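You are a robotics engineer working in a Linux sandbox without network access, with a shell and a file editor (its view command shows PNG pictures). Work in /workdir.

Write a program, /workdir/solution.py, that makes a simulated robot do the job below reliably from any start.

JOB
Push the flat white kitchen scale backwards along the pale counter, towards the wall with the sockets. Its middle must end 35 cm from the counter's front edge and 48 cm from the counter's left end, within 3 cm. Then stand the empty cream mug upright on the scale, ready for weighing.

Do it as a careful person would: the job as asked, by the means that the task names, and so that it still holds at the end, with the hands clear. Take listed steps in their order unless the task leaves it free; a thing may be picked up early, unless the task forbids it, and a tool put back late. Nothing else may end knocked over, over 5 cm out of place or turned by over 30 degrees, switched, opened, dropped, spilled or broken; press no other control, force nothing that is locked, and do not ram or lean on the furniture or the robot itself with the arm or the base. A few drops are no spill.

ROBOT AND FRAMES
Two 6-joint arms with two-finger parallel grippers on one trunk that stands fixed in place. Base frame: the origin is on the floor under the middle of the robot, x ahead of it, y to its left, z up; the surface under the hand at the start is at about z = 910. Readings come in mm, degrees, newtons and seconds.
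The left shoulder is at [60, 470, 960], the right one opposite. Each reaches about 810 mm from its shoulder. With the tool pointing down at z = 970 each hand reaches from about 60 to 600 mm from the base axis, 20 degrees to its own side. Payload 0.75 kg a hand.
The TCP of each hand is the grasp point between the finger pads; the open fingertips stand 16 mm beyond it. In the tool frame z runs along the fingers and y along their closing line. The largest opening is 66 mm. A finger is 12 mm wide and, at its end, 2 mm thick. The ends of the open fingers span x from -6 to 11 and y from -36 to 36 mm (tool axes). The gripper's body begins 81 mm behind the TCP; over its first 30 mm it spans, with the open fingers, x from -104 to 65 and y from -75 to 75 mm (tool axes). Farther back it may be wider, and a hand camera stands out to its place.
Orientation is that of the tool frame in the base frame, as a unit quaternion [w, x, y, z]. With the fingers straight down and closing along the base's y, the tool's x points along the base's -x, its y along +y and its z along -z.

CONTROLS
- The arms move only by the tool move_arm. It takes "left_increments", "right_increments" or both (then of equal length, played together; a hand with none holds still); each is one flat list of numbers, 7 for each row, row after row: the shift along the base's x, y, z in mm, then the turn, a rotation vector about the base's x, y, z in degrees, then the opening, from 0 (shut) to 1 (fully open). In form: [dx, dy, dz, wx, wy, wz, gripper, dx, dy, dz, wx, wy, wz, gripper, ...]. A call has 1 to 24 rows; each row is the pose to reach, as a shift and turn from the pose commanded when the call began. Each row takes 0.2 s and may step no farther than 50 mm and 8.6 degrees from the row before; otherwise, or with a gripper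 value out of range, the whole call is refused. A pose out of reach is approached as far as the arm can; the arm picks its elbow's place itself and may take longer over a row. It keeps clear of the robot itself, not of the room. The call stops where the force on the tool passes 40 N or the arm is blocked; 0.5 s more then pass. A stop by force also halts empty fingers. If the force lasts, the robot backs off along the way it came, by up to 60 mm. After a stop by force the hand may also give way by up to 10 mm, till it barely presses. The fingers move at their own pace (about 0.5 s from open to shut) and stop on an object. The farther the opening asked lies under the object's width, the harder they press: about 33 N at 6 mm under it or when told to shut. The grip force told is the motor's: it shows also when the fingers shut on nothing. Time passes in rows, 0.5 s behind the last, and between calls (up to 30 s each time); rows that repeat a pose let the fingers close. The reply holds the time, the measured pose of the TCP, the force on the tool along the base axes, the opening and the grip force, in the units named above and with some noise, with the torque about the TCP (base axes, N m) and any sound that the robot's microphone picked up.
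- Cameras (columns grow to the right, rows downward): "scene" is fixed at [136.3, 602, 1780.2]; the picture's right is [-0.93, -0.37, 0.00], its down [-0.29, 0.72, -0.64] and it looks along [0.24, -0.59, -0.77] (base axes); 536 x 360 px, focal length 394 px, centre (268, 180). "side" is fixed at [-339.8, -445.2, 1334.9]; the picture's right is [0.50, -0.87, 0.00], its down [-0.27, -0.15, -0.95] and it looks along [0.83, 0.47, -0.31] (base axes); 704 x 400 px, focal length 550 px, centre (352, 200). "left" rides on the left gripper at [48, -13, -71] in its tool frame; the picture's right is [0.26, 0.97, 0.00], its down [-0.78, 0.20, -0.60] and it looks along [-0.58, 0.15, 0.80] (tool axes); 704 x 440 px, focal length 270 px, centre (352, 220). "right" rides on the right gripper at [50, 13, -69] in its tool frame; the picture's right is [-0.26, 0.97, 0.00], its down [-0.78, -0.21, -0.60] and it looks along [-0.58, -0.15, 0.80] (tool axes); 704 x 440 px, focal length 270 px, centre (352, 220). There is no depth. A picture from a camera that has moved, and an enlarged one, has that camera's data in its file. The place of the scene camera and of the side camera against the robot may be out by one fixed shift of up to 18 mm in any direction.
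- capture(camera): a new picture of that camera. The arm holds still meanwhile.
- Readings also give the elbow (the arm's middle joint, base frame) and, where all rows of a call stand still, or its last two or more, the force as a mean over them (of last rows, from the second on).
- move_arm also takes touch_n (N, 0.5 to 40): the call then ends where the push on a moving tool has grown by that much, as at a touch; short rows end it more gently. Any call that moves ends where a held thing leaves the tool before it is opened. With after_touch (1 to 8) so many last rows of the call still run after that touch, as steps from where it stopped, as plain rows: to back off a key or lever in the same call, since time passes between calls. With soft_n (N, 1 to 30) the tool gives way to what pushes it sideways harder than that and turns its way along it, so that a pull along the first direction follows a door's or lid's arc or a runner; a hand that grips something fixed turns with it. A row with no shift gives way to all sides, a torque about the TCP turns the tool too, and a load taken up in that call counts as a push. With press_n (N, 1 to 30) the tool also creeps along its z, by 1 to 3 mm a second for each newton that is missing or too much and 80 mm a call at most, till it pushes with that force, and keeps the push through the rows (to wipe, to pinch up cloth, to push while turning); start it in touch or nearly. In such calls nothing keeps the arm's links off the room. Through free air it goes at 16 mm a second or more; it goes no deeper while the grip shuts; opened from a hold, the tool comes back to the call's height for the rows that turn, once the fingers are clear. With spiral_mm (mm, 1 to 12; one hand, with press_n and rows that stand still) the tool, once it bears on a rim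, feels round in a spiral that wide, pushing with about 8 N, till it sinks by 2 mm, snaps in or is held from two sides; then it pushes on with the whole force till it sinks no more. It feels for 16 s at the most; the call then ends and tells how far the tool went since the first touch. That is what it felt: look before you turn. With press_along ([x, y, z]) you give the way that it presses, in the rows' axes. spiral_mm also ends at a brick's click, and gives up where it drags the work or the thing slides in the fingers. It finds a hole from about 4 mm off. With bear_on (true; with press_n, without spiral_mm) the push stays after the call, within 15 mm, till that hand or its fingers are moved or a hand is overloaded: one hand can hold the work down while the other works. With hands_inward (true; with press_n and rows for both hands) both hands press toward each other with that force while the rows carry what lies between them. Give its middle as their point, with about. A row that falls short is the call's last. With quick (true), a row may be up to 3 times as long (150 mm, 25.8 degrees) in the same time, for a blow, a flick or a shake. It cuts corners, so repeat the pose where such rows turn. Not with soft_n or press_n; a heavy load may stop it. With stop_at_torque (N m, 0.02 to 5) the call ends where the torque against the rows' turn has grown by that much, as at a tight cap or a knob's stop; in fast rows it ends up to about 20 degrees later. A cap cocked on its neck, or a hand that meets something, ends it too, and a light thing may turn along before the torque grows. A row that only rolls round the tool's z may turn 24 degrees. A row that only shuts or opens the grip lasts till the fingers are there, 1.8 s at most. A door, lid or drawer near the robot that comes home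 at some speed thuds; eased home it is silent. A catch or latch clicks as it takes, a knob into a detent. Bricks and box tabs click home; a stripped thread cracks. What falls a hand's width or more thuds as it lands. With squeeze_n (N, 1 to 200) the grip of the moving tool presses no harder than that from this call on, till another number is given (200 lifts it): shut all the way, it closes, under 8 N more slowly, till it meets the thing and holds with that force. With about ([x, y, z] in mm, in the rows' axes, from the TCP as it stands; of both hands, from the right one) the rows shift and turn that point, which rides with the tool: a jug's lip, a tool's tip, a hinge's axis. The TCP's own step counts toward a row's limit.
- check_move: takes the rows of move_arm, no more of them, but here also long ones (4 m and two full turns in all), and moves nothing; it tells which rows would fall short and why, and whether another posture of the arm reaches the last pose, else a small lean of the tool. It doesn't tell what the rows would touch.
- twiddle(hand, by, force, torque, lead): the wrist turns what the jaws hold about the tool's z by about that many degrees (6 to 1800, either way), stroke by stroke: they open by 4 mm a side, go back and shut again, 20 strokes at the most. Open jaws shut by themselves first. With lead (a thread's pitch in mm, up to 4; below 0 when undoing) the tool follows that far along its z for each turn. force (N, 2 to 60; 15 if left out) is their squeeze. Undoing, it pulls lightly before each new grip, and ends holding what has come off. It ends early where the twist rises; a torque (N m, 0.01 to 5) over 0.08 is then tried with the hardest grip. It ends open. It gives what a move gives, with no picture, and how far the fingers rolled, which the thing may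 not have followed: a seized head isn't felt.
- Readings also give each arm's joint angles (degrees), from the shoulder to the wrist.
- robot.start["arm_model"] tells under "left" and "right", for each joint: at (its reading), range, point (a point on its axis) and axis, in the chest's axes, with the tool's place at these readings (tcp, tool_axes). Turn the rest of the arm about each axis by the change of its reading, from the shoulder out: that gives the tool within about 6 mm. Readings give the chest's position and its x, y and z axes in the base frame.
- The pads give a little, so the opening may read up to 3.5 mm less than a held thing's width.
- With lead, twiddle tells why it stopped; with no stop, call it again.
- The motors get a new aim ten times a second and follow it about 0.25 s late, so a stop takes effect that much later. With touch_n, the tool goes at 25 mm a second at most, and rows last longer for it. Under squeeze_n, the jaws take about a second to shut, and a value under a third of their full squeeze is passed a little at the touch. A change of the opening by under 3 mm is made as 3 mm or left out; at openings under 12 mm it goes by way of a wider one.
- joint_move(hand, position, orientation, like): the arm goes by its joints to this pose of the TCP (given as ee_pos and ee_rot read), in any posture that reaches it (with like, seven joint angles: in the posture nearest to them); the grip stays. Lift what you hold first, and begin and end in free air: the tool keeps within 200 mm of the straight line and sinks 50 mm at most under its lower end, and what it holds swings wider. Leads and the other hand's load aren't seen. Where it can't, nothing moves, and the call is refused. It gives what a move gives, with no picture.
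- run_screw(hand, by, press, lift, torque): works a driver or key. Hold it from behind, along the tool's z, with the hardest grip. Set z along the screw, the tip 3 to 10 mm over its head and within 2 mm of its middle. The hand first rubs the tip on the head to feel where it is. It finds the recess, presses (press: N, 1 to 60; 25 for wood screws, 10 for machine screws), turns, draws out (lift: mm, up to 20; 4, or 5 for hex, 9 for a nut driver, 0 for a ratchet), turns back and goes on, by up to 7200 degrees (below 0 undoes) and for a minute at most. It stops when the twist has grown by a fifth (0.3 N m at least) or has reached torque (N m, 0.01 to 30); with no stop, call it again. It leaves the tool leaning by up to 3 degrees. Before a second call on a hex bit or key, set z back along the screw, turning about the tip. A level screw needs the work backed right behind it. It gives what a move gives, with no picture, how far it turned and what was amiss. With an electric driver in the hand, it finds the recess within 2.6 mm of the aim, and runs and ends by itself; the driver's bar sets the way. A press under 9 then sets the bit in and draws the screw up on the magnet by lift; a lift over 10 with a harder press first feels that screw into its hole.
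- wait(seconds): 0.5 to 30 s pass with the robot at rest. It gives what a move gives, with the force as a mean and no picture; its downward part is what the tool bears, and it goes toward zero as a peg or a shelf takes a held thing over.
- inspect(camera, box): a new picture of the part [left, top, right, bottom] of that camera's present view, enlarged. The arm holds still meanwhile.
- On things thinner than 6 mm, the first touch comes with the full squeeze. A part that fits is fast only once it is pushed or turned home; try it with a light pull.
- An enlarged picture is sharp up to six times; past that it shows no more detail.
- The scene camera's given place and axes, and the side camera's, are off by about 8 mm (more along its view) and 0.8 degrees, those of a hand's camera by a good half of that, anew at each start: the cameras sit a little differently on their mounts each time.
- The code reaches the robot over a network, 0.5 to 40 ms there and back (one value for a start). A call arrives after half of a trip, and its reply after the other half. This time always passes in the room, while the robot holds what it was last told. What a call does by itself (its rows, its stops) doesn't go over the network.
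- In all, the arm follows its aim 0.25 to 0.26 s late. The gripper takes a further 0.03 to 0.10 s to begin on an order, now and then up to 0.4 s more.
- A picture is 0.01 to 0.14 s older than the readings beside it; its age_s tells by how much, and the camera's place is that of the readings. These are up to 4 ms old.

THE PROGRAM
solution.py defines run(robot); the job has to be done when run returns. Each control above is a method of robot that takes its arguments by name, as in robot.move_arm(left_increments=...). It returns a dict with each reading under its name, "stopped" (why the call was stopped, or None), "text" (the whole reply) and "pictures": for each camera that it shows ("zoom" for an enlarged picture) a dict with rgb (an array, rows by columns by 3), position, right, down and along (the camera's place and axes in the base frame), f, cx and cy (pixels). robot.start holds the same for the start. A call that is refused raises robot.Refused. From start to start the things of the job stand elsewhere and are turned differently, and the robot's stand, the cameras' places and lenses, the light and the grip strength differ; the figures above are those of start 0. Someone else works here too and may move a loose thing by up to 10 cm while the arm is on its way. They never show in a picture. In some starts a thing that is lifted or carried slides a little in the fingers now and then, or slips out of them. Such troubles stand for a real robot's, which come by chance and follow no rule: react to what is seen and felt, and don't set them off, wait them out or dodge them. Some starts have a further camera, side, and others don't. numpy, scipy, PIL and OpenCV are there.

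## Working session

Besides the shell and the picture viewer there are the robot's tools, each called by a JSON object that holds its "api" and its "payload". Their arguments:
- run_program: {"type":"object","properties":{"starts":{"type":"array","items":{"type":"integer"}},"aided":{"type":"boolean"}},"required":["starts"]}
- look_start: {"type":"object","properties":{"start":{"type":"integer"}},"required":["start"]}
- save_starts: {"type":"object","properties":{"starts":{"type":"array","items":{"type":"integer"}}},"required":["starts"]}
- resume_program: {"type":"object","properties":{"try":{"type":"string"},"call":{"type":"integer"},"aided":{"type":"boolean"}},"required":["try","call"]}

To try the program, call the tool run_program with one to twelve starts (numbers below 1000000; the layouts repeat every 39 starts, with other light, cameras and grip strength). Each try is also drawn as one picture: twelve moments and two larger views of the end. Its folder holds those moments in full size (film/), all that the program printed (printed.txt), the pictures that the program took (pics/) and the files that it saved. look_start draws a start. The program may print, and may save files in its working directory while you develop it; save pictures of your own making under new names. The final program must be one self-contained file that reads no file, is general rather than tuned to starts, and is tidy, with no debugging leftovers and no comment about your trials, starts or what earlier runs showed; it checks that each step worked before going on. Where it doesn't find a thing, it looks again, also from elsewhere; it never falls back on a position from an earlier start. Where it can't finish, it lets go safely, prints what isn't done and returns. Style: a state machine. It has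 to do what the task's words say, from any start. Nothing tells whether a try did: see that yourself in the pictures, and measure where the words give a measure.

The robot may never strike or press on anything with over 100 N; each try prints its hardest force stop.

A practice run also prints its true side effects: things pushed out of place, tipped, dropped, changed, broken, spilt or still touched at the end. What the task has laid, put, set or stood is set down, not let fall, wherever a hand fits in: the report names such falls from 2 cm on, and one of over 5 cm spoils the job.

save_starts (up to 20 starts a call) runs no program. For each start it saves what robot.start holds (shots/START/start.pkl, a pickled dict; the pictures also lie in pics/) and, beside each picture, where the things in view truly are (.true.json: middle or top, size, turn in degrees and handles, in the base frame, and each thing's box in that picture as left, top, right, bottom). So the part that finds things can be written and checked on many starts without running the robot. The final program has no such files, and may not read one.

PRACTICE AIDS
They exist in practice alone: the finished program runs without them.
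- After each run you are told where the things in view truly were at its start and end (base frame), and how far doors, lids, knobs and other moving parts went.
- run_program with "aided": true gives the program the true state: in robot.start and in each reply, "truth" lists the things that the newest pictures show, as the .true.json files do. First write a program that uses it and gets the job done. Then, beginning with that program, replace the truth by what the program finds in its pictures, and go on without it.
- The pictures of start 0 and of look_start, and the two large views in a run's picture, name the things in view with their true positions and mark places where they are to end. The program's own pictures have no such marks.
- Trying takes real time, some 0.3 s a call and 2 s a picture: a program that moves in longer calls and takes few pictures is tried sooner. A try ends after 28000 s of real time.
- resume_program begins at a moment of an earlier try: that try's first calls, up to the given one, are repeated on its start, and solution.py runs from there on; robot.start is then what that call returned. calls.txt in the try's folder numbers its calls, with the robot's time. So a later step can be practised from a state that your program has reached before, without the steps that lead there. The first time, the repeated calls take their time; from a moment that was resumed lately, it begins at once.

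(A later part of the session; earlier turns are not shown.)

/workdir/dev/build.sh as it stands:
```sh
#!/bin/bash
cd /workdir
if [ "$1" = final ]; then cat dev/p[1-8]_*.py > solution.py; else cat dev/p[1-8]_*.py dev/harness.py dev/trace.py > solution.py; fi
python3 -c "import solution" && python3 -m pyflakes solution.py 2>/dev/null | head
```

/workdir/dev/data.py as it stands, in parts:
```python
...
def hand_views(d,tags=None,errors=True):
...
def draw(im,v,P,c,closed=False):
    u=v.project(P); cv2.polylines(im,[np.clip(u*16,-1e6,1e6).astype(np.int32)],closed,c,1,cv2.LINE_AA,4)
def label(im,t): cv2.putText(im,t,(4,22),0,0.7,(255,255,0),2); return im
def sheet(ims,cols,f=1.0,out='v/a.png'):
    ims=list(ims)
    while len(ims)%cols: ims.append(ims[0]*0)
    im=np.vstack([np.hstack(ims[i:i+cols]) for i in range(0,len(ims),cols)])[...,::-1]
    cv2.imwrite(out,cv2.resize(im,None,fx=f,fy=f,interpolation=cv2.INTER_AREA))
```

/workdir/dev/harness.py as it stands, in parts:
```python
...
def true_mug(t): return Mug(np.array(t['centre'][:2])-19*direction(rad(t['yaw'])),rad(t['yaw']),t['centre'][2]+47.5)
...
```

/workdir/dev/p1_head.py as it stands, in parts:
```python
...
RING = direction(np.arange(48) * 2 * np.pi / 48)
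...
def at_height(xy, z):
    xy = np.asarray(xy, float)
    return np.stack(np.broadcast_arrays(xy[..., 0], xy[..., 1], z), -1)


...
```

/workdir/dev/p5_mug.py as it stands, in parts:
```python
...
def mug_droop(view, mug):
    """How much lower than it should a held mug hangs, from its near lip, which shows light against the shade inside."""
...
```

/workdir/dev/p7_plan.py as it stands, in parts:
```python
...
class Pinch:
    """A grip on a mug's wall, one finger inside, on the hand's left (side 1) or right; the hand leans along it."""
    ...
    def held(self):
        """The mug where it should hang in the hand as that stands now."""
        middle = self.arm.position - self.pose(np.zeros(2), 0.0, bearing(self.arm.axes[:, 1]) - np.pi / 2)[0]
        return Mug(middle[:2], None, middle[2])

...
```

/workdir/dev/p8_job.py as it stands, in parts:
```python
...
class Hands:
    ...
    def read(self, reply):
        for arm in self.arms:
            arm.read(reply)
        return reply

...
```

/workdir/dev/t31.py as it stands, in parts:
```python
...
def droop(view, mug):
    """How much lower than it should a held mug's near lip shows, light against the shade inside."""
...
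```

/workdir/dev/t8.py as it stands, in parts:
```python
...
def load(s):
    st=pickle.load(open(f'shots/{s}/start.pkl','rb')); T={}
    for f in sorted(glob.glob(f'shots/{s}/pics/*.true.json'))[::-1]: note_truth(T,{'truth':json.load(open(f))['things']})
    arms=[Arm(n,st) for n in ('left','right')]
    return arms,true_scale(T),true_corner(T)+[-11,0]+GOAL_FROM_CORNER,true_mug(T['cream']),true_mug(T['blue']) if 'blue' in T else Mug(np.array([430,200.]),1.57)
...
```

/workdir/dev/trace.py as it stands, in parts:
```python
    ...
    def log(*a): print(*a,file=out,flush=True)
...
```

```bash
cd /workdir && cat dev/t62.py; for r in 013 014 015 016 017 018 021 022 023 025; do python dev/t62.py $r 2>/dev/null | grep "^0" | cut -c1-330; done
```

```text
exec(open('dev/data.py').read())
first=True
for d in sorted(sum([glob.glob(f'runs/{r}_*') for r in sys.argv[1:]],[])):
    L=pickle.load(open(d+'/log.pkl','rb')); truth={}; n=-1; held=None; out=[]
    for name,k,r in L:
        if name=='mark': continue
        n+=1; note_truth(truth,r)
        if name!='move_arm': continue
        h='left' if 'left_increments' in k else 'right'
        if k[h+'_increments'][-1]==0 and 'cream' in truth:
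            t=truth['cream']
            if first: print(t); first=False
            P=np.array(r[h+'_ee_pos']); c=np.array(t['centre'])
            if held is None: held=(P[2]-c[2]); p0=P; out=[f"#{n} {r['clock']:.0f}s"]; t0=r['clock']; ws=[]
            dz=P[2]-c[2]-held
            ws.append((dz,t['tilt'],r[h+'_width']))
            out.append(f"{r['clock']-t0:.0f}s {norm((P-p0)[:2]):.0f}|{dz:.0f} t{t['tilt']} f{t['foot_top_z'][0]-910:.0f} w{r[h+'_width']:.1f}"+(' STOP' if r['stopped'] else '')+';')
        elif held is not None:
            w=np.array(ws)
            if np.abs(np.diff(w[:,0])).max(initial=0)>8 or w[:,2].min()<1.5 or w[:,1].max()>12: print(d[5:],' '.join(out[:12]))
            held=None
013_start40 #27 58s 0s 0|0 t0 f0 w3.6; 2s 1|22 t2 f5 w3.6; 3s 51|23 t2 f8 w3.6; 4s 103|21 t1 f12 w3.6; 6s 152|22 t2 f13 w3.6; 7s 153|22 t0 f0 w3.6; 8s 152|20 t0 f0 w3.6; 9s 152|20 t0 f0 w3.6;
013_start40 #147 234s 0s 0|0 t1 f-1 w7.0; 1s 7|15 t4 f2 w4.7; 2s 4|14 t3 f0 w4.7; 3s 3|14 t3 f0 w4.4; 5s 71|16 t3 f7 w4.4; 6s 139|16 t3 f29 w4.4; 8s 192|16 t3 f32 w4.4; 9s 244|16 t3 f29 w4.4; 10s 297|21 t4 f24 w3.6; 12s 347|30 t9 f16 w3.4; 13s 347|26 t0 f18 w3.4;
013_start46 #93 126s 0s 0|0 t1 f0 w7.9; 2s 5|4 t7 f14 w6.3; 3s 70|22 t13 f-11 w9.4; 5s 136|15 t7 f13 w4.3; 6s 206|15 t7 f36 w4.3; 8s 258|16 t7 f32 w4.3; 9s 309|17 t6 f30 w4.3; 10s 361|18 t6 f28 w4.3; 12s 360|18 t6 f17 w4.3; 13s 360|16 t7 f17 w4.3; 14s 360|16 t7 f17 w4.3;
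013_start52 #99 154s 0s 0|0 t0 f0 w4.8; 1s 3|1 t1 f11 w4.8; 2s 49|2 t1 f19 w4.8; 4s 98|12 t8 f0 w4.9; 5s 96|12 t7 f-6 w4.9; 6s 94|11 t6 f-6 w4.9; 7s 94|10 t4 f-4 w4.9; 8s 94|10 t4 f-3 w4.8;
013_start52 #121 198s 0s 0|0 t2 f-2 w8.6; 1s 4|4 t7 f2 w6.5; 2s 2|4 t7 f7 w6.5; 3s 5|3 t7 f7 w6.5; 5s 71|4 t10 f17 w5.9; 6s 126|4 t11 f32 w5.9; 8s 179|53 t0 f0 w0.0 STOP;
013_start53 #108 164s 0s 0|0 t2 f0 w8.2; 1s 2|1 t10 f6 w4.8; 2s 2|2 t11 f9 w4.8; 4s 64|1 t12 f13 w4.8; 5s 84|-1 t13 f9 w4.8; 6s 118|-2 t14 f28 w4.8; 8s 161|-2 t14 f36 w4.8; 9s 207|-4 t14 f30 w4.8; 11s 252|-5 t14 f29 w4.8; 12s 253|-5 t14 f27 w4.8; 13s 251|-5 t13 f14 w4.8;
014_start52 #22 59s 0s 0|0 t0 f0 w5.1; 2s 3|0 t1 f27 w4.9; 2s 3|0 t2 f21 w4.9; 3s 2|0 t1 f31 w4.9; 5s 53|14 t2 f7 w5.2; 6s 100|15 t2 f17 w4.9; 7s 132|14 t2 f19 w4.9; 8s 134|14 t2 f2 w4.9; 10s 132|14 t1 f-1 w4.9; 11s 131|13 t0 f0 w4.9; 12s 131|13 t0 f0 w4.9;
015_start80 #22 45s 0s 0|0 t0 f0 w4.9; 1s 3|3 t3 f10 w4.6; 3s 51|3 t3 f9 w4.6; 4s 86|22 t4 f-4 w3.8; 5s 86|19 t0 f0 w4.1; 6s 84|16 t0 f0 w3.8; 7s 84|16 t0 f0 w3.8;
015_start80 #171 253s 0s 0|0 t0 f0 w7.6; 1s 3|1 t1 f12 w7.0; 2s 3|2 t1 f18 w7.0; 4s 69|16 t2 f7 w4.1; 6s 138|16 t2 f23 w4.1; 8s 189|47 t0 f0 w0.0 STOP;
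015_start85 #151 218s 0s 0|0 t4 f-1 w5.2; 1s 5|0 t4 f4 w4.9; 2s 3|-0 t5 f7 w4.9; 4s 70|25 t10 f-10 w3.4; 5s 144|22 t3 f-3 w3.4; 6s 186|51 t0 f0 w0.0 STOP;
015_start86 #182 260s 0s 0|0 t0 f0 w7.7; 1s 1|0 t0 f15 w7.7; 2s 2|-0 t1 f14 w7.7; 3s 1|-0 t1 f19 w7.7; 5s 71|33 t0 f0 w0.0 STOP;
015_start90 #59 103s 0s 0|0 t2 f-1 w7.6; 2s 3|15 t3 f21 w5.3; 3s 52|15 t3 f13 w5.3; 4s 81|15 t2 f16 w5.3; 6s 114|14 t2 f17 w5.3; 7s 115|14 t2 f4 w5.3; 8s 113|15 t1 f0 w5.3; 10s 112|13 t0 f0 w5.3; 10s 111|14 t0 f0 w5.3;
017_start49 #149 242s 0s 0|0 t5 f-4 w8.2; 1s 7|0 t6 f20 w7.9; 2s 2|0 t6 f18 w7.9; 6s 255|6 t20 f21 w4.3;
017_start79 #22 64s 0s 0|0 t4 f-3 w11.7; 2s 4|5 t22 f3 w4.4 STOP; 4s 3|5 t24 f22 w4.4 STOP; 5s 3|4 t23 f10 w4.4; 6s 2|4 t24 f18 w4.4; 7s 3|4 t24 f11 w4.4; 8s 8|3 t22 f0 w4.4 STOP; 9s 10|2 t20 f-15 w4.4 STOP; 10s 17|3 t20 f-14 w4.4 STOP; 12s 14|2 t20 f-14 w4.4 STOP; 13s 21|2 t21 f-12 w4.4 STOP;
017_start79 #213 361s 0s 0|0 t5 f14 w8.3; 1s 4|5 t13 f16 w4.9; 2s 2|6 t13 f17 w4.9; 3s 6|5 t14 f21 w4.9; 5s 47|6 t14 f26 w4.9; 6s 96|5 t15 f34 w4.9; 7s 94|5 t14 f16 w4.9; 8s 96|5 t14 f10 w4.9; 10s 96|4 t14 f6 w4.9; 11s 95|4 t14 f6 w4.9; 12s 95|5 t14 f6 w4.9;
017_start82 #115 196s 0s 0|0 t0 f0 w3.4; 1s 1|1 t1 f13 w3.4; 3s 49|0 t1 f17 w3.4; 4s 78|13 t3 f5 w3.8; 5s 78|12 t2 f-2 w3.4; 6s 79|12 t2 f-2 w3.4; 7s 79|12 t2 f-1 w3.4;
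017_start82 #139 235s 0s 0|0 t5 f-5 w6.8; 1s 6|4 t13 f1 w4.6; 2s 3|4 t13 f1 w4.6; 3s 6|4 t13 f2 w4.6; 7s 267|6 t16 f21 w4.2;
017_start82 #168 283s 0s 0|0 t3 f16 w8.0; 2s 2|5 t11 f29 w4.9; 2s 1|5 t11 f38 w4.9; 3s 2|5 t11 f24 w4.9; 5s 51|5 t12 f41 w4.9; 6s 103|27 t14 f11 w4.9; 7s 97|26 t13 f6 w4.9; 8s 101|24 t12 f8 w4.9; 10s 101|24 t12 f8 w4.6; 10s 102|24 t12 f8 w4.6;
018_start92 #103 162s 0s 0|0 t0 f0 w8.2; 1s 3|17 t5 f-4 w5.0; 3s 66|18 t5 f-5 w5.0; 4s 126|30 t13 f1 w3.8; 6s 169|21 t5 f14 w3.4; 7s 214|25 t10 f11 w3.4; 9s 253|19 t6 f13 w3.4; 10s 254|14 t1 f17 w3.4; 11s 254|14 t0 f18 w3.4; 12s 255|14 t0 f18 w3.4; 13s 256|13 t0 f18 w3.4;
018_start95 #59 111s 0s 0|0 t1 f0 w7.4; 1s 2|18 t5 f-4 w4.3; 3s 72|17 t5 f-4 w4.3; 4s 151|21 t9 f8 w3.7; 6s 205|22 t10 f9 w3.4; 7s 262|22 t10 f9 w3.4; 9s 319|22 t11 f8 w3.4; 10s 319|21 t9 f10 w3.4; 11s 321|18 t9 f12 w3.4; 12s 320|17 t9 f13 w3.4; 14s 321|17 t9 f13 w3.4;
021_start108 #53 91s 0s 0|0 t1 f0 w8.6; 1s 3|4 t5 f4 w7.4; 2s 4|3 t5 f13 w7.4; 3s 13|3 t5 f8 w7.4 STOP; 5s 53|48 t0 f0 w0.0 STOP;
021_start22 #242 530s 0s 0|0 t3 f-1 w6.7; 1s 3|4 t3 f9 w6.5; 2s 2|5 t4 f10 w6.2; 4s 77|49 t41 f-33 w0.0 STOP;
022_start40 #17 54s 0s 0|0 t0 f0 w0.0;
022_start40 #184 317s 0s 0|0 t2 f-1 w6.5; 2s 6|31 t0 f0 w0.0 STOP;
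022_start40 #200 350s 0s 0|0 t2 f-2 w5.7; 2s 5|0 t2 f26 w5.7; 3s 70|3 t4 f10 w5.2; 5s 138|49 t0 f0 w0.0 STOP;
022_start40 #227 404s 0s 0|0 t2 f-2 w8.1; 2s 3|2 t2 f22 w7.8; 2s 1|2 t2 f25 w7.8; 3s 4|6 t12 f10 w6.0; 5s 70|6 t13 f34 w5.7; 6s 120|6 t13 f40 w5.7; 8s 172|6 t13 f46 w5.7; 9s 225|6 t12 f40 w5.7; 11s 279|6 t12 f27 w5.7; 12s 276|6 t12 f12 w5.7; 13s 279|6 t12 f7 w5.7;
022_start52 #143 229s 0s 0|0 t2 f-2 w8.1; 2s 3|-0 t2 f28 w8.1; 3s 2|-1 t2 f23 w8.1; 4s 4|-1 t2 f35 w8.1; 5s 72|2 t10 f32 w5.5; 7s 122|2 t11 f38 w5.5; 8s 174|1 t11 f47 w5.5; 9s 227|0 t12 f47 w5.5; 11s 279|-0 t12 f43 w5.5; 12s 333|-0 t12 f30 w5.5; 13s 327|-1 t12 f17 w5.5;
022_start85 #118 163s 0s 0|0 t0 f0 w0.0;
022_start86 #109 170s 0s 0|0 t0 f0 w3.8; 2s 4|-0 t0 f28 w3.8; 3s 53|-1 t1 f22 w3.8; 4s 104|17 t3 f2 w3.8; 5s 107|15 t0 f0 w3.8; 7s 107|16 t0 f0 w3.6; 8s 107|16 t0 f0 w3.6;
022_start95 #29 68s 0s 0|0 t2 f0 w7.4; 2s 4|15 t5 f14 w4.7; 3s 78|19 t6 f7 w3.4; 5s 155|19 t5 f21 w3.4; 6s 214|20 t4 f34 w3.4; 7s 271|21 t3 f40 w3.4; 9s 328|21 t3 f25 w3.4; 10s 386|22 t2 f24 w3.4; 11s 391|20 t2 f17 w3.4; 13s 389|19 t2 f17 w3.4; 14s 390|19 t2 f17 w3.4;
023_start95 #51 85s 0s 0|0 t0 f0 w0.0;
023_start95 #63 113s 0s 0|0 t0 f0 w7.8; 2s 4|3 t5 f22 w6.2; 2s 2|4 t5 f26 w6.2; 5s 75|40 t0 f0 w0.0 STOP;
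025_start95 #328 528s 0s 0|0 t2 f0 w7.4; 2s 4|4 t5 f22 w5.9; 2s 1|3 t5 f25 w5.9; 5s 76|55 t89 f-31 w0.0 STOP;
```

```bash
cd /workdir && grep -n "CARRY" runs/021_start22/trace.txt | cut -c1-120; sed -n '/^#2[23][0-9] .*PICK_UP/,/RECOVER/p' runs/021_start22/trace.txt | cut -c1-170 | tail -32; diff dev/bak020/p7_plan.py dev/bak022/p7_plan.py | grep -n -i -A3 -B3 "gap" | head -60
```

```text
341:#242 530s CARRY |TS[675. 196.]0 d[ 0.8 -2.8]-0.2 TM[508.2 384. ] z909.0 t3 d[ 4.5 11.1]6
#234 509s PICK_UP left s-1 t39 h-66 turn24 to[664.9 198.1]1023.0 |TS[675. 196.]0 d[ 0.8 -2.8]-0.2 TM[510.1 387.7] z910.0 t0 d[-0.6 -1.2]2
  #236 mv l at[ 456.7  390.5 1067.7] err[-5.1  0.6 -7.4] F[0.4 0.1 5.6] w66.0  
  #237 mv l at[ 473.2  389.8 1070.1] err[ 0.3 -0.9  1.5] F[-14.6   1.1  -4.7] w66.0  
  #238 pic left |TS[675. 196.]0 d[ 0.8 -2.8]-0.2 TM[510.1 387.7] z910.0 t0 d[-0.6 -1.2]2
    trust l dP[-0.   0.  -7.6] dA[ 3.7  2.7 -0. ] tw[ 3.7  2.7 -0. ] tcp[-0.   0.  -7.6] calTrue
  #239 mv l at[ 476.5  380.7 1037.6] err[-0.3  1.9 -2.4] F[ 0.9 -0.4  6.5] w66.0  
  #240 pic left |TS[675. 196.]0 d[ 0.8 -2.8]-0.2 TM[510.1 387.7] z910.0 t0 d[1.1 4.9]2
    trust l dP[-0.   0.  -1.2] dA[-0.6 -0.6 -0. ] tw[3.1 2.1 0. ] tcp[-0.   0.  -8.8] calTrue
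  #241 mv l at[480.2 373.7 997.7] err[-1.5 -0.2 -0.3] F[1.9 1.3 6.5] w66.0  
#242 530s CARRY |TS[675. 196.]0 d[ 0.8 -2.8]-0.2 TM[508.2 384. ] z909.0 t3 d[ 4.5 11.1]6
  #243 mv l at[ 483.3  373.8 1010.5] err[ 1.6 -0.1 -4.5] F[  1.8  -0.2 -12.2] w6.5  
  #244 mv l at[ 481.1  374.6 1012.6] err[-0.6  0.7 -2.4] F[18.6  1.2 -2.4] w6.2  
  #245 pic left |TS[675. 196.]0 d[ 0.8 -2.8]-0.2 TM[508.3 382.3] z920.0 t4 d[ 4.4 12.8]7
  !! Setback('the mug slipped out')
#246 534s RECOVER |TS[675. 196.]0 d[ 0.8 -2.8]-0.2 TM[544.2 332. ] z877.0 t41 d[-5.4 27.1]6
20----
21->             for i in np.flatnonzero((lengths[:, -1] > 8) & (lengths[:, :-1] > 18).all(1) & (misses < worst_miss)):
22-258c262,264
23:< CARRY_GAP, LEAST_SPARE = 17.0, 22.0
24----
25-> # A carried mug has room under it to slide in the fingers without dragging; it comes lower over its target.
26:> CARRY_GAP, LAST_GAP = 30.0, 17.0
27-> LEAST_SPARE, EASY_REACH = 22.0, 700.0
28-301c307,308
29:<         return xy, below + CARRY_GAP + MUG_HEIGHT, self.heading + self.turn * along / marks[-1]
30----
31:>         gaps = np.interp(marks[-1] - along, [0, 35], [LAST_GAP, CARRY_GAP])
32:>         return xy, below + gaps + MUG_HEIGHT, self.heading + self.turn * along / marks[-1]
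33-318c325
34:<     for higher in ((positions + CARRY_GAP * UP, axes), pinch.clear_of(positions, axes)):
35----
36:>     for higher in ((positions + LAST_GAP * UP, axes), pinch.clear_of(positions, axes)):
37-349,350c356
38-<         for via in np.array([midway, [min(mug.xy[0], COUNTER_FRONT + 175), end[1] + 50],
39-<                              [COUNTER_FRONT + 55, midway[1]]]):
```

```bash
cd /workdir && awk 'NR>=348 && NR<=360' runs/025_start95/calls.txt; head -3 runs/025_start95/calls.txt; python - <<'E'
import pickle,numpy as np
np.set_printoptions(precision=1,suppress=True,linewidth=200)
L=[l for l in pickle.load(open('runs/025_start95/log.pkl','rb')) if l[0]!='mark']
for n in range(328,335):
    name,k,r=L[n]
    print(n,name,r['clock'],r['left_ee_pos'],r['left_width'],r['stopped'], [ (t['centre'],t['tilt'],t['yaw']) for t in r['truth'] if t['name']=='mug'])
    if name=='move_arm': print(np.reshape(k['left_increments'],(-1,7)))
print(L[332][2]['text'][:900])
E
```

```text
348 522.5 s capture
349 524.3 s move_arm
350 524.3 s capture
351 526.1 s move_arm
352 527.8 s move_arm
353 529.4 s move_arm
354 530.3 s move_arm
355 530.3 s capture
356 532.4 s move_arm
357 534.2 s move_arm
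358 535.9 s move_arm
359 541.2 s move_arm
360 541.2 s capture
1 0.3 s capture
2 1.4 s capture
3 6.3 s move_arm
328 move_arm 527.8 [287.6, 253.5, 1001.9] 7.4 None [([324.0, 222.0, 959.0], 2, -25.0), ([478.0, 468.0, 957.0], 0, 90.0)]
[[0. 0. 0. 0. 0. 0. 0.]
 [0. 0. 0. 0. 0. 0. 0.]
 [0. 0. 0. 0. 0. 0. 0.]
 [0. 0. 0. 0. 0. 0. 0.]]
329 move_arm 529.4 [289.0, 250.2, 1030.5] 5.9 None [([330.0, 225.0, 984.0], 5, -20.0), ([478.0, 468.0, 957.0], 0, 90.0)]
[[ 0.5 -2.2 20.2 -2.2 -0.5  0.1  0. ]
 [ 0.9 -2.1 28.  -2.3 -0.5  0.1  0. ]
 [ 1.3 -2.1 35.9 -2.4 -0.4  0.   0. ]
 [ 1.6 -2.  43.8 -2.4 -0.4 -0.   0. ]
 [ 1.6 -2.  43.8 -2.4 -0.4 -0.   0. ]]
330 move_arm 530.3 [288.3, 252.6, 1033.3] 5.9 None [([329.0, 227.0, 987.0], 5, -20.0), ([478.0, 468.0, 957.0], 0, 90.0)]
[[-2.4  4.8 -1.3  0.7 -0.7 -0.4  0. ]
 [-2.4  4.8 -1.3  0.7 -0.7 -0.4  0. ]]Traceback (most recent call last):
  File "<stdin>", line 6, in <module>
KeyError: 'clock'
```

```bash
cd /workdir && python - <<'E'
import pickle,numpy as np
np.set_printoptions(precision=1,suppress=True,linewidth=200)
L=[l for l in pickle.load(open('runs/025_start95/log.pkl','rb')) if l[0]!='mark']
for n in range(332,334):
    name,k,r=L[n]
    print(n,name,r['clock'],r['left_ee_pos'],r['left_width'],r['stopped'], [ (t['centre'],t['tilt'],t['yaw']) for t in r['truth'] if t['name']=='mug'][:1],list(r['pictures']))
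    if name=='move_arm': print(np.reshape(k['left_increments'],(-1,7)))
print(L[332][2]['text'][:900])
E
cat dev/show.py; python dev/show.py 2 0.8 025_start95:331,332
```

```text
332 move_arm 532.4 [357.2, 224.2, 1038.5] 0.0 stopped in row 5 (left hand): the held thing left the tool; the commanded pose is now the measured one [([341.0, 187.0, 941.0], 89, 7.0)] []
[[ 21.4 -12.9  -0.1   0.3  -0.   -2.2   0. ]
 [ 38.3 -19.9  -0.2   0.4   0.1  -4.5   0. ]
 [ 55.3 -27.   -0.2   0.5   0.2  -6.8   0. ]
 [ 72.2 -34.   -0.4   0.5   0.3  -9.1   0. ]
 [ 72.2 -34.   -0.4   0.5   0.3  -9.1   0. ]]
333 move_arm 534.2 [357.1, 224.2, 1038.5] 66.0 None [([341.0, 187.0, 941.0], 89, 7.0)] []
[[0. 0. 0. 0. 0. 0. 1.]
 [0. 0. 0. 0. 0. 0. 1.]
 [0. 0. 0. 0. 0. 0. 1.]
 [0. 0. 0. 0. 0. 0. 1.]]
clock: 532.4
left_ee_pos: [357.2, 224.2, 1038.5]
left_ee_rot: [0.401, -0.157, 0.898, 0.088]
left_force: [-1.6, 2.6, -2.2]
left_moment: [0.02, -0.1, -0.07]
left_width: 0.0
left_grip_force: 25.6
left_joint angles: [62.3, -0.8, 0.0, 108.2, -50.6, 74.6, 97.2]
left_elbow: [86.0, 421.1, 1260.8]
right_ee_pos: [267.9, -485.3, 1148.5]
right_ee_rot: [0.068, 0.039, 0.997, 0.029]
right_force: [0.6, 1.8, 0.0]
right_moment: [-0.05, 0.06, -0.08]
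right_width: 66.0
right_grip_force: 0.0
right_joint angles: [-8.1, -30.5, 0.0, 101.6, 4.1, 101.6, -2.6]
right_elbow: [-39.9, -456.0, 1249.0]
left joints allow a turn about the tool's z of: [270.0, -70.0]
chest position: [0.0, 0.1, 960.1]
chest axes: [[1.0, 0.0, 0.0], [0.0, 1.0, 0.0], [0.0, 0.0, 1.0]]
stopped in row 5 (left hand): the held thing left the tool; the commanded pose is now the measured one
# show.py cols scale run:call,call ...
import sys,pickle,cv2,numpy as np
ims=[]
for a in sys.argv[3:]:
    d,ns=a.split(':'); L=[x for x in pickle.load(open(f'runs/{d}/log.pkl','rb')) if x[0]!='mark']
    for n in ns.split(','):
        im=np.ascontiguousarray(list(L[int(n)][2]['pictures'].values())[0]['rgb'][...,::-1]); im=cv2.resize(im,(704,440))
        cv2.putText(im,f'{d} {n}',(4,24),0,0.8,(0,255,255),2); ims.append(im)
c=int(sys.argv[1]); f=float(sys.argv[2])
while len(ims)%c: ims.append(ims[0]*0)
cv2.imwrite('v/a.png',cv2.resize(np.vstack([np.hstack(ims[i:i+c]) for i in range(0,len(ims),c)]),None,fx=f,fy=f,interpolation=cv2.INTER_AREA))Traceback (most recent call last):
  File "/workdir/dev/show.py", line 7, in <module>
    im=np.ascontiguousarray(list(L[int(n)][2]['pictures'].values())[0]['rgb'][...,::-1]); im=cv2.resize(im,(704,440))
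                            ~~~~~~~~~~~~~~~~~~~~~~~~~~~~~~~~~~~~~~~^^^
IndexError: list index out of range
```

```bash
cd /workdir && cat > solution.py <<'E'
import numpy as np
def run(robot):
    R=np.array([[21.4,-12.9,-0.1,0.3,0,-2.2,0],[38.3,-19.9,-0.2,0.4,0.1,-4.5,0],[55.3,-27,-0.2,0.5,0.2,-6.8,0],[72.2,-34,-0.4,0.5,0.3,-9.1,0]])
    last=np.zeros(7)
    for r in R:
        q=robot.move_arm(left_increments=[float(x) for x in r-last]); last=r
        m=[t for t in q['truth'] if t['name']=='mug'][:1]
        print(q['clock'],q['left_ee_pos'],q['left_width'],q['stopped'],[(t['centre'],t['tilt']) for t in m])
        if q['stopped']: break
E
```

```text
(no output)
```

{"api": "resume_program", "payload": {"try": "025_start95", "call": 355, "aided": true}}

```text
start 95: the program ran to its end; ended at 533 s after 4 calls; force stops 0; side effects: mug tipped; mug is still touched; picture: runs/026_start95/film.png
truly, at the start (base frame, mm): kitchen scale middle [559.0, 47.0, 919.0], turned -90.0 degrees; tea counter worktop top [579.0, -200.0, 910.0], turned -90.0 degrees; mug middle [318.0, 221.0, 957.0], turned -30.0 degrees; teaspoon middle [370.0, -250.0, 917.0], turned 90.0 degrees; kitchen scale tare button middle [473.0, -8.0, 929.0], slid to -0.0 (shut 0.0, open 2.0); mug middle [478.0, 468.0, 957.0], turned 90.0 degrees; kettle switch middle [573.0, 333.0, 948.0], turned to 0.0 degrees (shut 0.0, open 14.0); electric cooking pot heat dial middle [553.0, -260.0, 962.0], turned to 210.0 degrees (shut 210.0, open 0.0); kettle lid middle [671.0, 385.0, 1125.0], turned to -0.0 degrees (shut 0.0, open 82.0); top tea counter drawer middle [516.0, 238.0, 787.0], slid to 0.0 (shut 0.0, open 475.0); kettle middle [670.0, 357.0, 1024.0], turned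 -90.0 degrees; dial middle [380.0, -420.0, 958.0], turned to 0.0 degrees (shut 0.0, open 355.0); kitchen timer middle [380.0, -420.0, 927.0], turned -90.0 degrees; kettle base middle [670.0, 388.0, 921.0], turned -90.0 degrees; electric cooking pot lid middle [683.0, -260.0, 1125.0], turned -90.0 degrees
truly, at the end (base frame, mm): kitchen scale middle [642.0, 31.0, 919.0], turned -94.0 degrees; tea counter worktop top [579.0, -200.0, 910.0], turned -90.0 degrees; mug middle [385.0, 230.0, 959.0], turned -17.0 degrees; dial middle [380.0, -420.0, 958.0], turned to 0.0 degrees (shut 0.0, open 355.0); kettle switch middle [573.0, 333.0, 948.0], turned to 0.0 degrees (shut 0.0, open 14.0); kitchen timer middle [380.0, -420.0, 927.0], turned -90.0 degrees; mug middle [478.0, 468.0, 957.0], turned 90.0 degrees; top tea counter drawer middle [516.0, 238.0, 787.0], slid to 0.0 (shut 0.0, open 475.0); kitchen scale tare button middle [552.0, -17.0, 929.0], slid to -0.0 (shut 0.0, open 2.0); kettle middle [670.0, 357.0, 1024.0], turned -90.0 degrees; kettle lid middle [671.0, 385.0, 1125.0], turned to -0.0 degrees (shut 0.0, open 82.0); teaspoon middle [370.0, -250.0, 917.0], turned 90.0 degrees; kettle base middle [670.0, 388.0, 921.0], turned -90.0 degrees; induction plate heat dial middle [429.0, -760.0, 947.0], turned to 210.0 degrees (shut 210.0, open 0.0); electric cooking pot heat dial middle [553.0, -260.0, 962.0], turned to 210.0 degrees (shut 210.0, open 0.0); second tea counter drawer middle [516.0, 238.0, 641.0], slid to 0.0 (shut 0.0, open 475.0)
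truly, parts that move: kitchen scale tare button slides from 0 (shut) to 2 (open) mm: -0 at the start, -0 to -0 on the way, -0 at the end; kettle switch turns from 0 (shut) to 14 (open) degrees: 0 at the start, 0 to 0 on the way, 0 at the end; electric cooking pot heat dial turns from 210 (shut) to 0 (open) degrees: 210 at the start, 210 to 210 on the way, 210 at the end; kettle lid turns from 0 (shut) to 82 (open) degrees: -0 at the start, -0 to -0 on the way, -0 at the end; top tea counter drawer slides from 0 (shut) to 475 (open) mm: 0 at the start, 0 to 0 on the way, 0 at the end; dial turns from 0 (shut) to 355 (open) degrees: 0 at the start, 0 to 0 on the way, 0 at the end; induction plate heat dial turns from 210 (shut) to 0 (open) degrees: 210 at the start, 210 to 210 on the way, 210 at the end; second tea counter drawer slides from 0 (shut) to 475 (open) mm: 0 at the start, 0 to 0 on the way, 0 at the end
531.0 [304.8, 246.7, 1036.9] 5.9 None [([345.0, 219.0, 991.0], 5)]
531.7 [321.5, 239.6, 1037.1] 5.9 None [([360.0, 211.0, 991.0], 5)]
532.5 [338.1, 232.4, 1036.3] 5.9 None [([375.0, 202.0, 990.0], 4)]
533.3 [358.5, 224.6, 1041.7] 7.4 None [([385.0, 229.0, 959.0], 38)]
```

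```bash
cd /workdir && ls runs/026_start95 runs/026_start95/film; python -c "
import cv2
im=cv2.imread('runs/026_start95/film.png'); print(im.shape); cv2.imwrite('v/a.png',im[600:])"
```

```text
runs/026_start95:
calls.txt
film
film.png
pics
printed.txt
solution.py

runs/026_start95/film:
00_50s.png
01_75s.png
02_101s.png
03_120s.png
04_143s.png
05_171s.png
06_217s.png
07_259s.png
08_307s.png
09_365s.png
10_454s.png
11_533s.png
(1000, 1280, 3)
```

View /workdir/v/a.png

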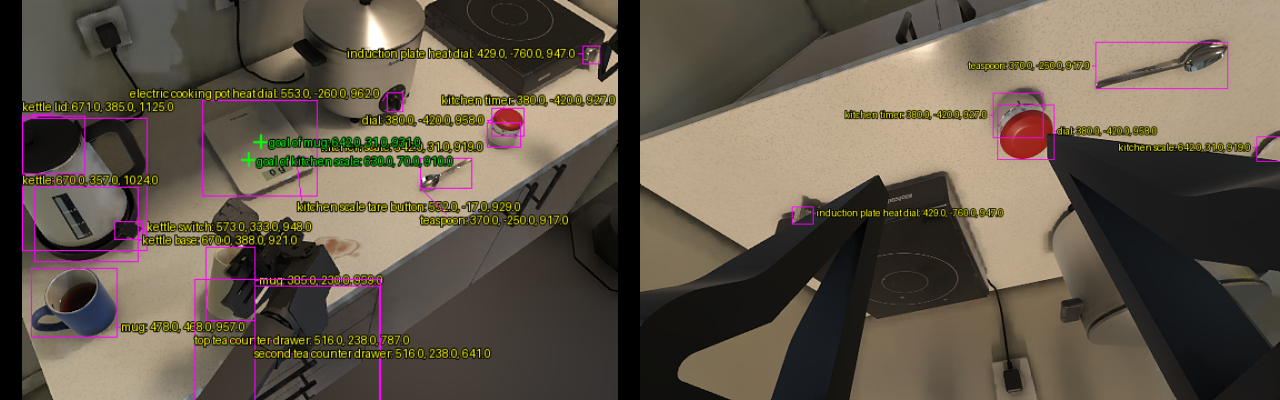

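```bash
cd /workdir && cat > solution.py <<'E'
import numpy as np
def run(robot):
    R=np.array([[21.4,-12.9,-0.1,0.3,0,-2.2,0],[38.3,-19.9,-0.2,0.4,0.1,-4.5,0],[55.3,-27,-0.2,0.5,0.2,-6.8,0],[72.2,-34,-0.4,0.5,0.3,-9.1,0],[72.2,-34,-0.4,0.5,0.3,-9.1,0]])
    R[:,2]-=18
    def go(rows):
        q=robot.move_arm(left_increments=[float(x) for x in np.ravel(rows)])
        m=[t for t in q['truth'] if t['name']=='mug'][:1]
        print(q['clock'],q['left_ee_pos'],q['left_width'],q['stopped'],[(t['centre'],t['tilt']) for t in m]); return q['stopped']
    go(R) or go([[17*k,-7*k,0,0,0,0,0] for k in (1,2,3,4,4)])
E
```

```text
(no output)
```

{"api": "resume_program", "payload": {"try": "025_start95", "call": 355, "aided": true}}

```text
start 95: the program ran to its end; ended at 533 s after 2 calls; force stops 0; side effects: mug is still touched; picture: runs/027_start95/film.png
truly, at the start (base frame, mm): kitchen scale middle [559.0, 47.0, 919.0], turned -90.0 degrees; tea counter worktop top [579.0, -200.0, 910.0], turned -90.0 degrees; mug middle [318.0, 221.0, 957.0], turned -30.0 degrees; teaspoon middle [370.0, -250.0, 917.0], turned 90.0 degrees; kitchen scale tare button middle [473.0, -8.0, 929.0], slid to -0.0 (shut 0.0, open 2.0); mug middle [478.0, 468.0, 957.0], turned 90.0 degrees; kettle switch middle [573.0, 333.0, 948.0], turned to 0.0 degrees (shut 0.0, open 14.0); electric cooking pot heat dial middle [553.0, -260.0, 962.0], turned to 210.0 degrees (shut 210.0, open 0.0); kettle lid middle [671.0, 385.0, 1125.0], turned to -0.0 degrees (shut 0.0, open 82.0); top tea counter drawer middle [516.0, 238.0, 787.0], slid to 0.0 (shut 0.0, open 475.0); kettle middle [670.0, 357.0, 1024.0], turned -90.0 degrees; dial middle [380.0, -420.0, 958.0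], turned to 0.0 degrees (shut 0.0, open 355.0); kitchen timer middle [380.0, -420.0, 927.0], turned -90.0 degrees; kettle base middle [670.0, 388.0, 921.0], turned -90.0 degrees; electric cooking pot lid middle [683.0, -260.0, 1125.0], turned -90.0 degrees
truly, at the end (base frame, mm): kitchen scale middle [642.0, 31.0, 919.0], turned -94.0 degrees; tea counter worktop top [579.0, -200.0, 910.0], turned -90.0 degrees; mug middle [462.0, 167.0, 964.0], turned -29.0 degrees; kettle switch middle [573.0, 333.0, 948.0], turned to 0.0 degrees (shut 0.0, open 14.0); dial middle [380.0, -420.0, 958.0], turned to 0.0 degrees (shut 0.0, open 355.0); top tea counter drawer middle [516.0, 238.0, 787.0], slid to 0.0 (shut 0.0, open 475.0); kitchen timer middle [380.0, -420.0, 927.0], turned -90.0 degrees; mug middle [478.0, 468.0, 957.0], turned 90.0 degrees; kitchen scale tare button middle [552.0, -17.0, 929.0], slid to -0.0 (shut 0.0, open 2.0); kettle middle [670.0, 357.0, 1024.0], turned -90.0 degrees; kettle base middle [670.0, 388.0, 921.0], turned -90.0 degrees; kettle lid middle [671.0, 385.0, 1125.0], turned to -0.0 degrees (shut 0.0, open 82.0); teaspoon middle [370.0, -250.0, 917.0], turned 90.0 degrees; induction plate heat dial middle [429.0, -760.0, 947.0], turned to 210.0 degrees (shut 210.0, open 0.0); second tea counter drawer middle [516.0, 238.0, 641.0], slid to 0.0 (shut 0.0, open 475.0); electric cooking pot heat dial middle [553.0, -260.0, 962.0], turned to 210.0 degrees (shut 210.0, open 0.0)
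truly, parts that move: kitchen scale tare button slides from 0 (shut) to 2 (open) mm: -0 at the start, -0 to -0 on the way, -0 at the end; kettle switch turns from 0 (shut) to 14 (open) degrees: 0 at the start, 0 to 0 on the way, 0 at the end; electric cooking pot heat dial turns from 210 (shut) to 0 (open) degrees: 210 at the start, 210 to 210 on the way, 210 at the end; kettle lid turns from 0 (shut) to 82 (open) degrees: -0 at the start, -0 to -0 on the way, -0 at the end; top tea counter drawer slides from 0 (shut) to 475 (open) mm: 0 at the start, 0 to 0 on the way, 0 at the end; dial turns from 0 (shut) to 355 (open) degrees: 0 at the start, 0 to 0 on the way, 0 at the end; induction plate heat dial turns from 210 (shut) to 0 (open) degrees: 210 at the start, 210 to 210 on the way, 210 at the end; second tea counter drawer slides from 0 (shut) to 475 (open) mm: 0 at the start, 0 to 0 on the way, 0 at the end
531.8 [356.9, 225.5, 1019.2] 5.0 None [([395.0, 192.0, 969.0], 3)]
533.3 [424.4, 197.7, 1017.3] 4.7 None [([462.0, 167.0, 964.0], 3)]
```

```bash
cd /workdir && dev/build.sh; grep -l "mug_droop\|droop" dev/*.py; cat dev/data.py; cat $(grep -l "droop" dev/t*.py | tail -1)
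```

```text
dev/p5_mug.py
dev/p8_job.py
dev/t31.py
import pickle,glob,json,sys,time
sys.path.insert(0,'dev')
exec(''.join(open(f).read() for f in sorted(glob.glob('dev/p[1-7]_*.py'))+['dev/harness.py']))
def hand_views(d,tags=None,errors=True):
    L=pickle.load(open(d+'/log.pkl','rb')); s=L[0][2]
    arms={n:Arm(n,s) for n in('left','right')}
    truth={}; tag=None; n=-1
    for name,k,r in L:
        if name=='mark':
            tag=k['tag']
            for x,e in k.get('errors',{}).items():
                if errors and isinstance(e,tuple): arms[x].shift,arms[x].twist=e
        else: n+=1
        if 'left_ee_pos' in r:
            for a in arms.values(): a.read(r)
        note_truth(truth,r)
        if name=='capture' and k['camera'] in arms:
            a=arms[k['camera']]; p=r['pictures'][a.name]; v=a.view(p); a.n=n
            if tags is not None and tag not in tags: continue
            yield tag,a,v,np.ascontiguousarray(p['rgb']).copy(),dict(truth)
def draw(im,v,P,c,closed=False):
    u=v.project(P); cv2.polylines(im,[np.clip(u*16,-1e6,1e6).astype(np.int32)],closed,c,1,cv2.LINE_AA,4)
def label(im,t): cv2.putText(im,t,(4,22),0,0.7,(255,255,0),2); return im
def sheet(ims,cols,f=1.0,out='v/a.png'):
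    ims=list(ims)
    while len(ims)%cols: ims.append(ims[0]*0)
    im=np.vstack([np.hstack(ims[i:i+cols]) for i in range(0,len(ims),cols)])[...,::-1]
    cv2.imwrite(out,cv2.resize(im,None,fx=f,fy=f,interpolation=cv2.INTER_AREA))
exec(open('dev/data.py').read())
def droop(view, mug):
    """How much lower than it should a held mug's near lip shows, light against the shade inside."""
    near = RING[((view.position[:2] - mug.xy - MUG_RADIUS * RING) * RING).sum(1) > 0]
    drops = np.arange(-6.0, 21.0, 0.5)
    lips = at_height(mug.xy + (MUG_RADIUS - MUG_WALL / 2) * near, mug.rim - drops[:, None])
    outside, inside = (pick(grey(blur(view.tone, 1.5)), view.project(lips + offset * UP)) for offset in (-1.5, 1.5))
    seen = view.sees(lips + 3 * UP)
    score = blur(share(np.clip(outside - inside, -0.25, 0.25) * seen, seen, 1, 5)[None], 2.0)[0]
    return drops[np.argmax(score)], score.max()
for d in sorted(sum([glob.glob(f'runs/{r}_*') for r in sys.argv[1:]],[])):
    last=None; out=[]
    for tag,a,v,rgb,T in hand_views(d):
        if tag=='carry':
            M=true_mug(T['cream']); foot=T['cream']['foot_top_z'][0]
            if last!='carry':
                if out: print(d[5:].ljust(12),' '.join(out))
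                out=[]
                side=np.sign((a.position[:2]-M.xy)@a.axes[:2,1]); tilt=np.arccos(-a.axes[2,2]); out.append(f't{np.degrees(tilt):.0f}')
            hd=bearing(a.axes[:,1])-np.pi/2
            P,A=Pinch(a,side,tilt).pose(np.zeros(2),0.0,hd)
            mug=Mug(a.position[:2]-P[:2],None,a.position[2]-P[2])
            s=droop(v,mug)
            out.append(f'{mug.rim-95-foot:.0f}:[{s[0]:.0f},{s[1]*100:.0f}]')
        last=tag
    if out: print(d[5:].ljust(12),' '.join(out))
```

```bash
cd /workdir && cat > dev/t68.py <<'E'
exec(open('dev/data.py').read())
rows=[]
for d in sorted(sum([glob.glob(f'runs/{r}_*') for r in sys.argv[1:]],[])):
    last=None
    try:
      for tag,a,v,rgb,T in hand_views(d):
        if tag=='carry':
            M=true_mug(T['cream']); foot=T['cream']['foot_top_z'][0]
            if last!='carry': side=np.sign((a.position[:2]-M.xy)@a.axes[:2,1]); tilt=np.arccos(-a.axes[2,2])
            mug=Pinch(a,side,tilt).held()
            rows.append((d[5:],a.n,a.name,side,np.degrees(tilt),mug.rim-95-foot,mug_droop(v,mug),T['cream']['tilt'],a.width,mug.rim-47.5-T['cream']['centre'][2]))
        last=tag
    except Exception as e: print(d,e)
pickle.dump(rows,open('v/droop.pkl','wb'))
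R=np.array([r[3:] for r in rows],float)
print(len(R))
for lo,hi in ((-20,0),(0,4),(4,8),(8,12),(12,16),(16,20),(20,25),(25,30),(30,60)):
    k=(R[:,2]>=lo)&(R[:,2]<hi); print(lo,hi,k.sum(),'est pct',np.percentile(R[k,3],[0,10,50,90,100]) if k.any() else '', 'tilt',np.median(R[k,4]) if k.any() else '')
for r in rows:
    if r[5]>11 and r[6]<0.35*r[5] or r[6]>r[5]+8: print(r[0],r[1],r[2],r[3],f'{r[4]:.0f} true {r[5]:.0f} est {r[6]:.0f} tilt {r[7]} w {r[8]}')
E
time python dev/t68.py 015 016 017 018 021 022 023 025 2>&1 | tail -60
```

```text
276
-20 0 55 est pct [-6.  -4.6 -1.   1.3 18. ] tilt 2.0
0 4 105 est pct [-6.  -3.3  0.   3.5 12. ] tilt 2.0
4 8 55 est pct [-6.  -2.   3.   5.5  7. ] tilt 4.0
8 12 29 est pct [-3.5  3.   3.5  6.6  8. ] tilt 8.0
12 16 9 est pct [ 0.5  2.5  3.5  8.6 11. ] tilt 5.0
16 20 8 est pct [-3.   3.3  7.2 11.  11. ] tilt 9.0
20 25 7 est pct [ 0.   3.3  6.5  9.6 10.5] tilt 5.0
25 30 3 est pct [ 6.5  6.6  7.  13.8 15.5] tilt 5.0
30 60 5 est pct [-6.  -3.4  4.   7.   7. ] tilt 10.0
015_start85 156 right 1.0 45 true 39 est 4 tilt 10 w 3.4
017_start79 28 right 1.0 48 true 22 est 8 tilt 24 w 4.4
017_start79 217 right 1.0 42 true 13 est 4 tilt 14 w 4.9
017_start79 219 right 1.0 42 true 13 est 3 tilt 14 w 4.9
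018_start118 146 right 1.0 39 true 12 est 4 tilt 5 w 5.8
018_start118 150 right 1.0 39 true 12 est 4 tilt 6 w 5.6
018_start118 152 right 1.0 39 true 12 est 4 tilt 5 w 5.6
018_start82 98 right 1.0 39 true -2 est 14 tilt 6 w 8.0
018_start82 102 right 1.0 39 true 0 est 12 tilt 7 w 8.0
018_start82 106 right 1.0 39 true -1 est 12 tilt 5 w 8.0
018_start92 105 left 1.0 48 true 25 est 6 tilt 5 w 5.0
018_start92 107 left 1.0 48 true 22 est 6 tilt 5 w 5.0
018_start92 109 left 1.0 48 true 42 est 0 tilt 13 w 3.8
018_start92 113 left 1.0 48 true 33 est -6 tilt 10 w 3.4
018_start95 61 left 1.0 48 true 22 est 0 tilt 5 w 4.3
018_start95 63 left 1.0 48 true 20 est 6 tilt 5 w 4.3
018_start95 65 left 1.0 48 true 30 est 7 tilt 9 w 3.7
018_start95 67 left 1.0 48 true 32 est 7 tilt 10 w 3.4
018_start95 69 left 1.0 48 true 32 est 7 tilt 10 w 3.4
022_start40 231 right 1.0 41 true 23 est 6 tilt 12 w 6.0
022_start52 147 right 1.0 43 true -2 est 18 tilt 2 w 8.1
022_start95 31 left 1.0 47 true 14 est 0 tilt 5 w 4.7
022_start95 39 left 1.0 47 true 20 est -3 tilt 3 w 3.4
real	0m42.889s
user	0m33.362s
sys	0m6.734s
```

```bash
cd /workdir && cat > dev/t69.py <<'E'
exec(open('dev/data.py').read())
ims=[]
for arg in sys.argv[1:]:
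    d,ns=arg.split(':'); ns=list(map(int,ns.split(','))); last=None
    for tag,a,v,rgb,T in hand_views('runs/'+d):
        if tag=='carry':
            M=true_mug(T['cream']); foot=T['cream']['foot_top_z'][0]
            if last!='carry': side=np.sign((a.position[:2]-M.xy)@a.axes[:2,1]); tilt=np.arccos(-a.axes[2,2])
            if a.n in ns:
                mug=Pinch(a,side,tilt).held()
                draw(rgb,v,at_height(mug.xy+37*RING,mug.rim),(255,0,0),True)
                draw(rgb,v,at_height(mug.xy+37*RING,mug.rim-15),(0,255,0),True)
                ims.append(label(cv2.resize(rgb,(704,440)),f"{d} {a.n} true {mug.rim-95-foot:.0f} t{T['cream']['tilt']} est {mug_droop(v,mug):.0f}"))
        last=tag
sheet(ims,3,0.75)
E
python dev/t69.py 018_start95:61,65 018_start92:105 022_start95:31,39 015_start85:156 022_start52:147 025_start95:331 022_start40:231
```

```text
(no output)
```

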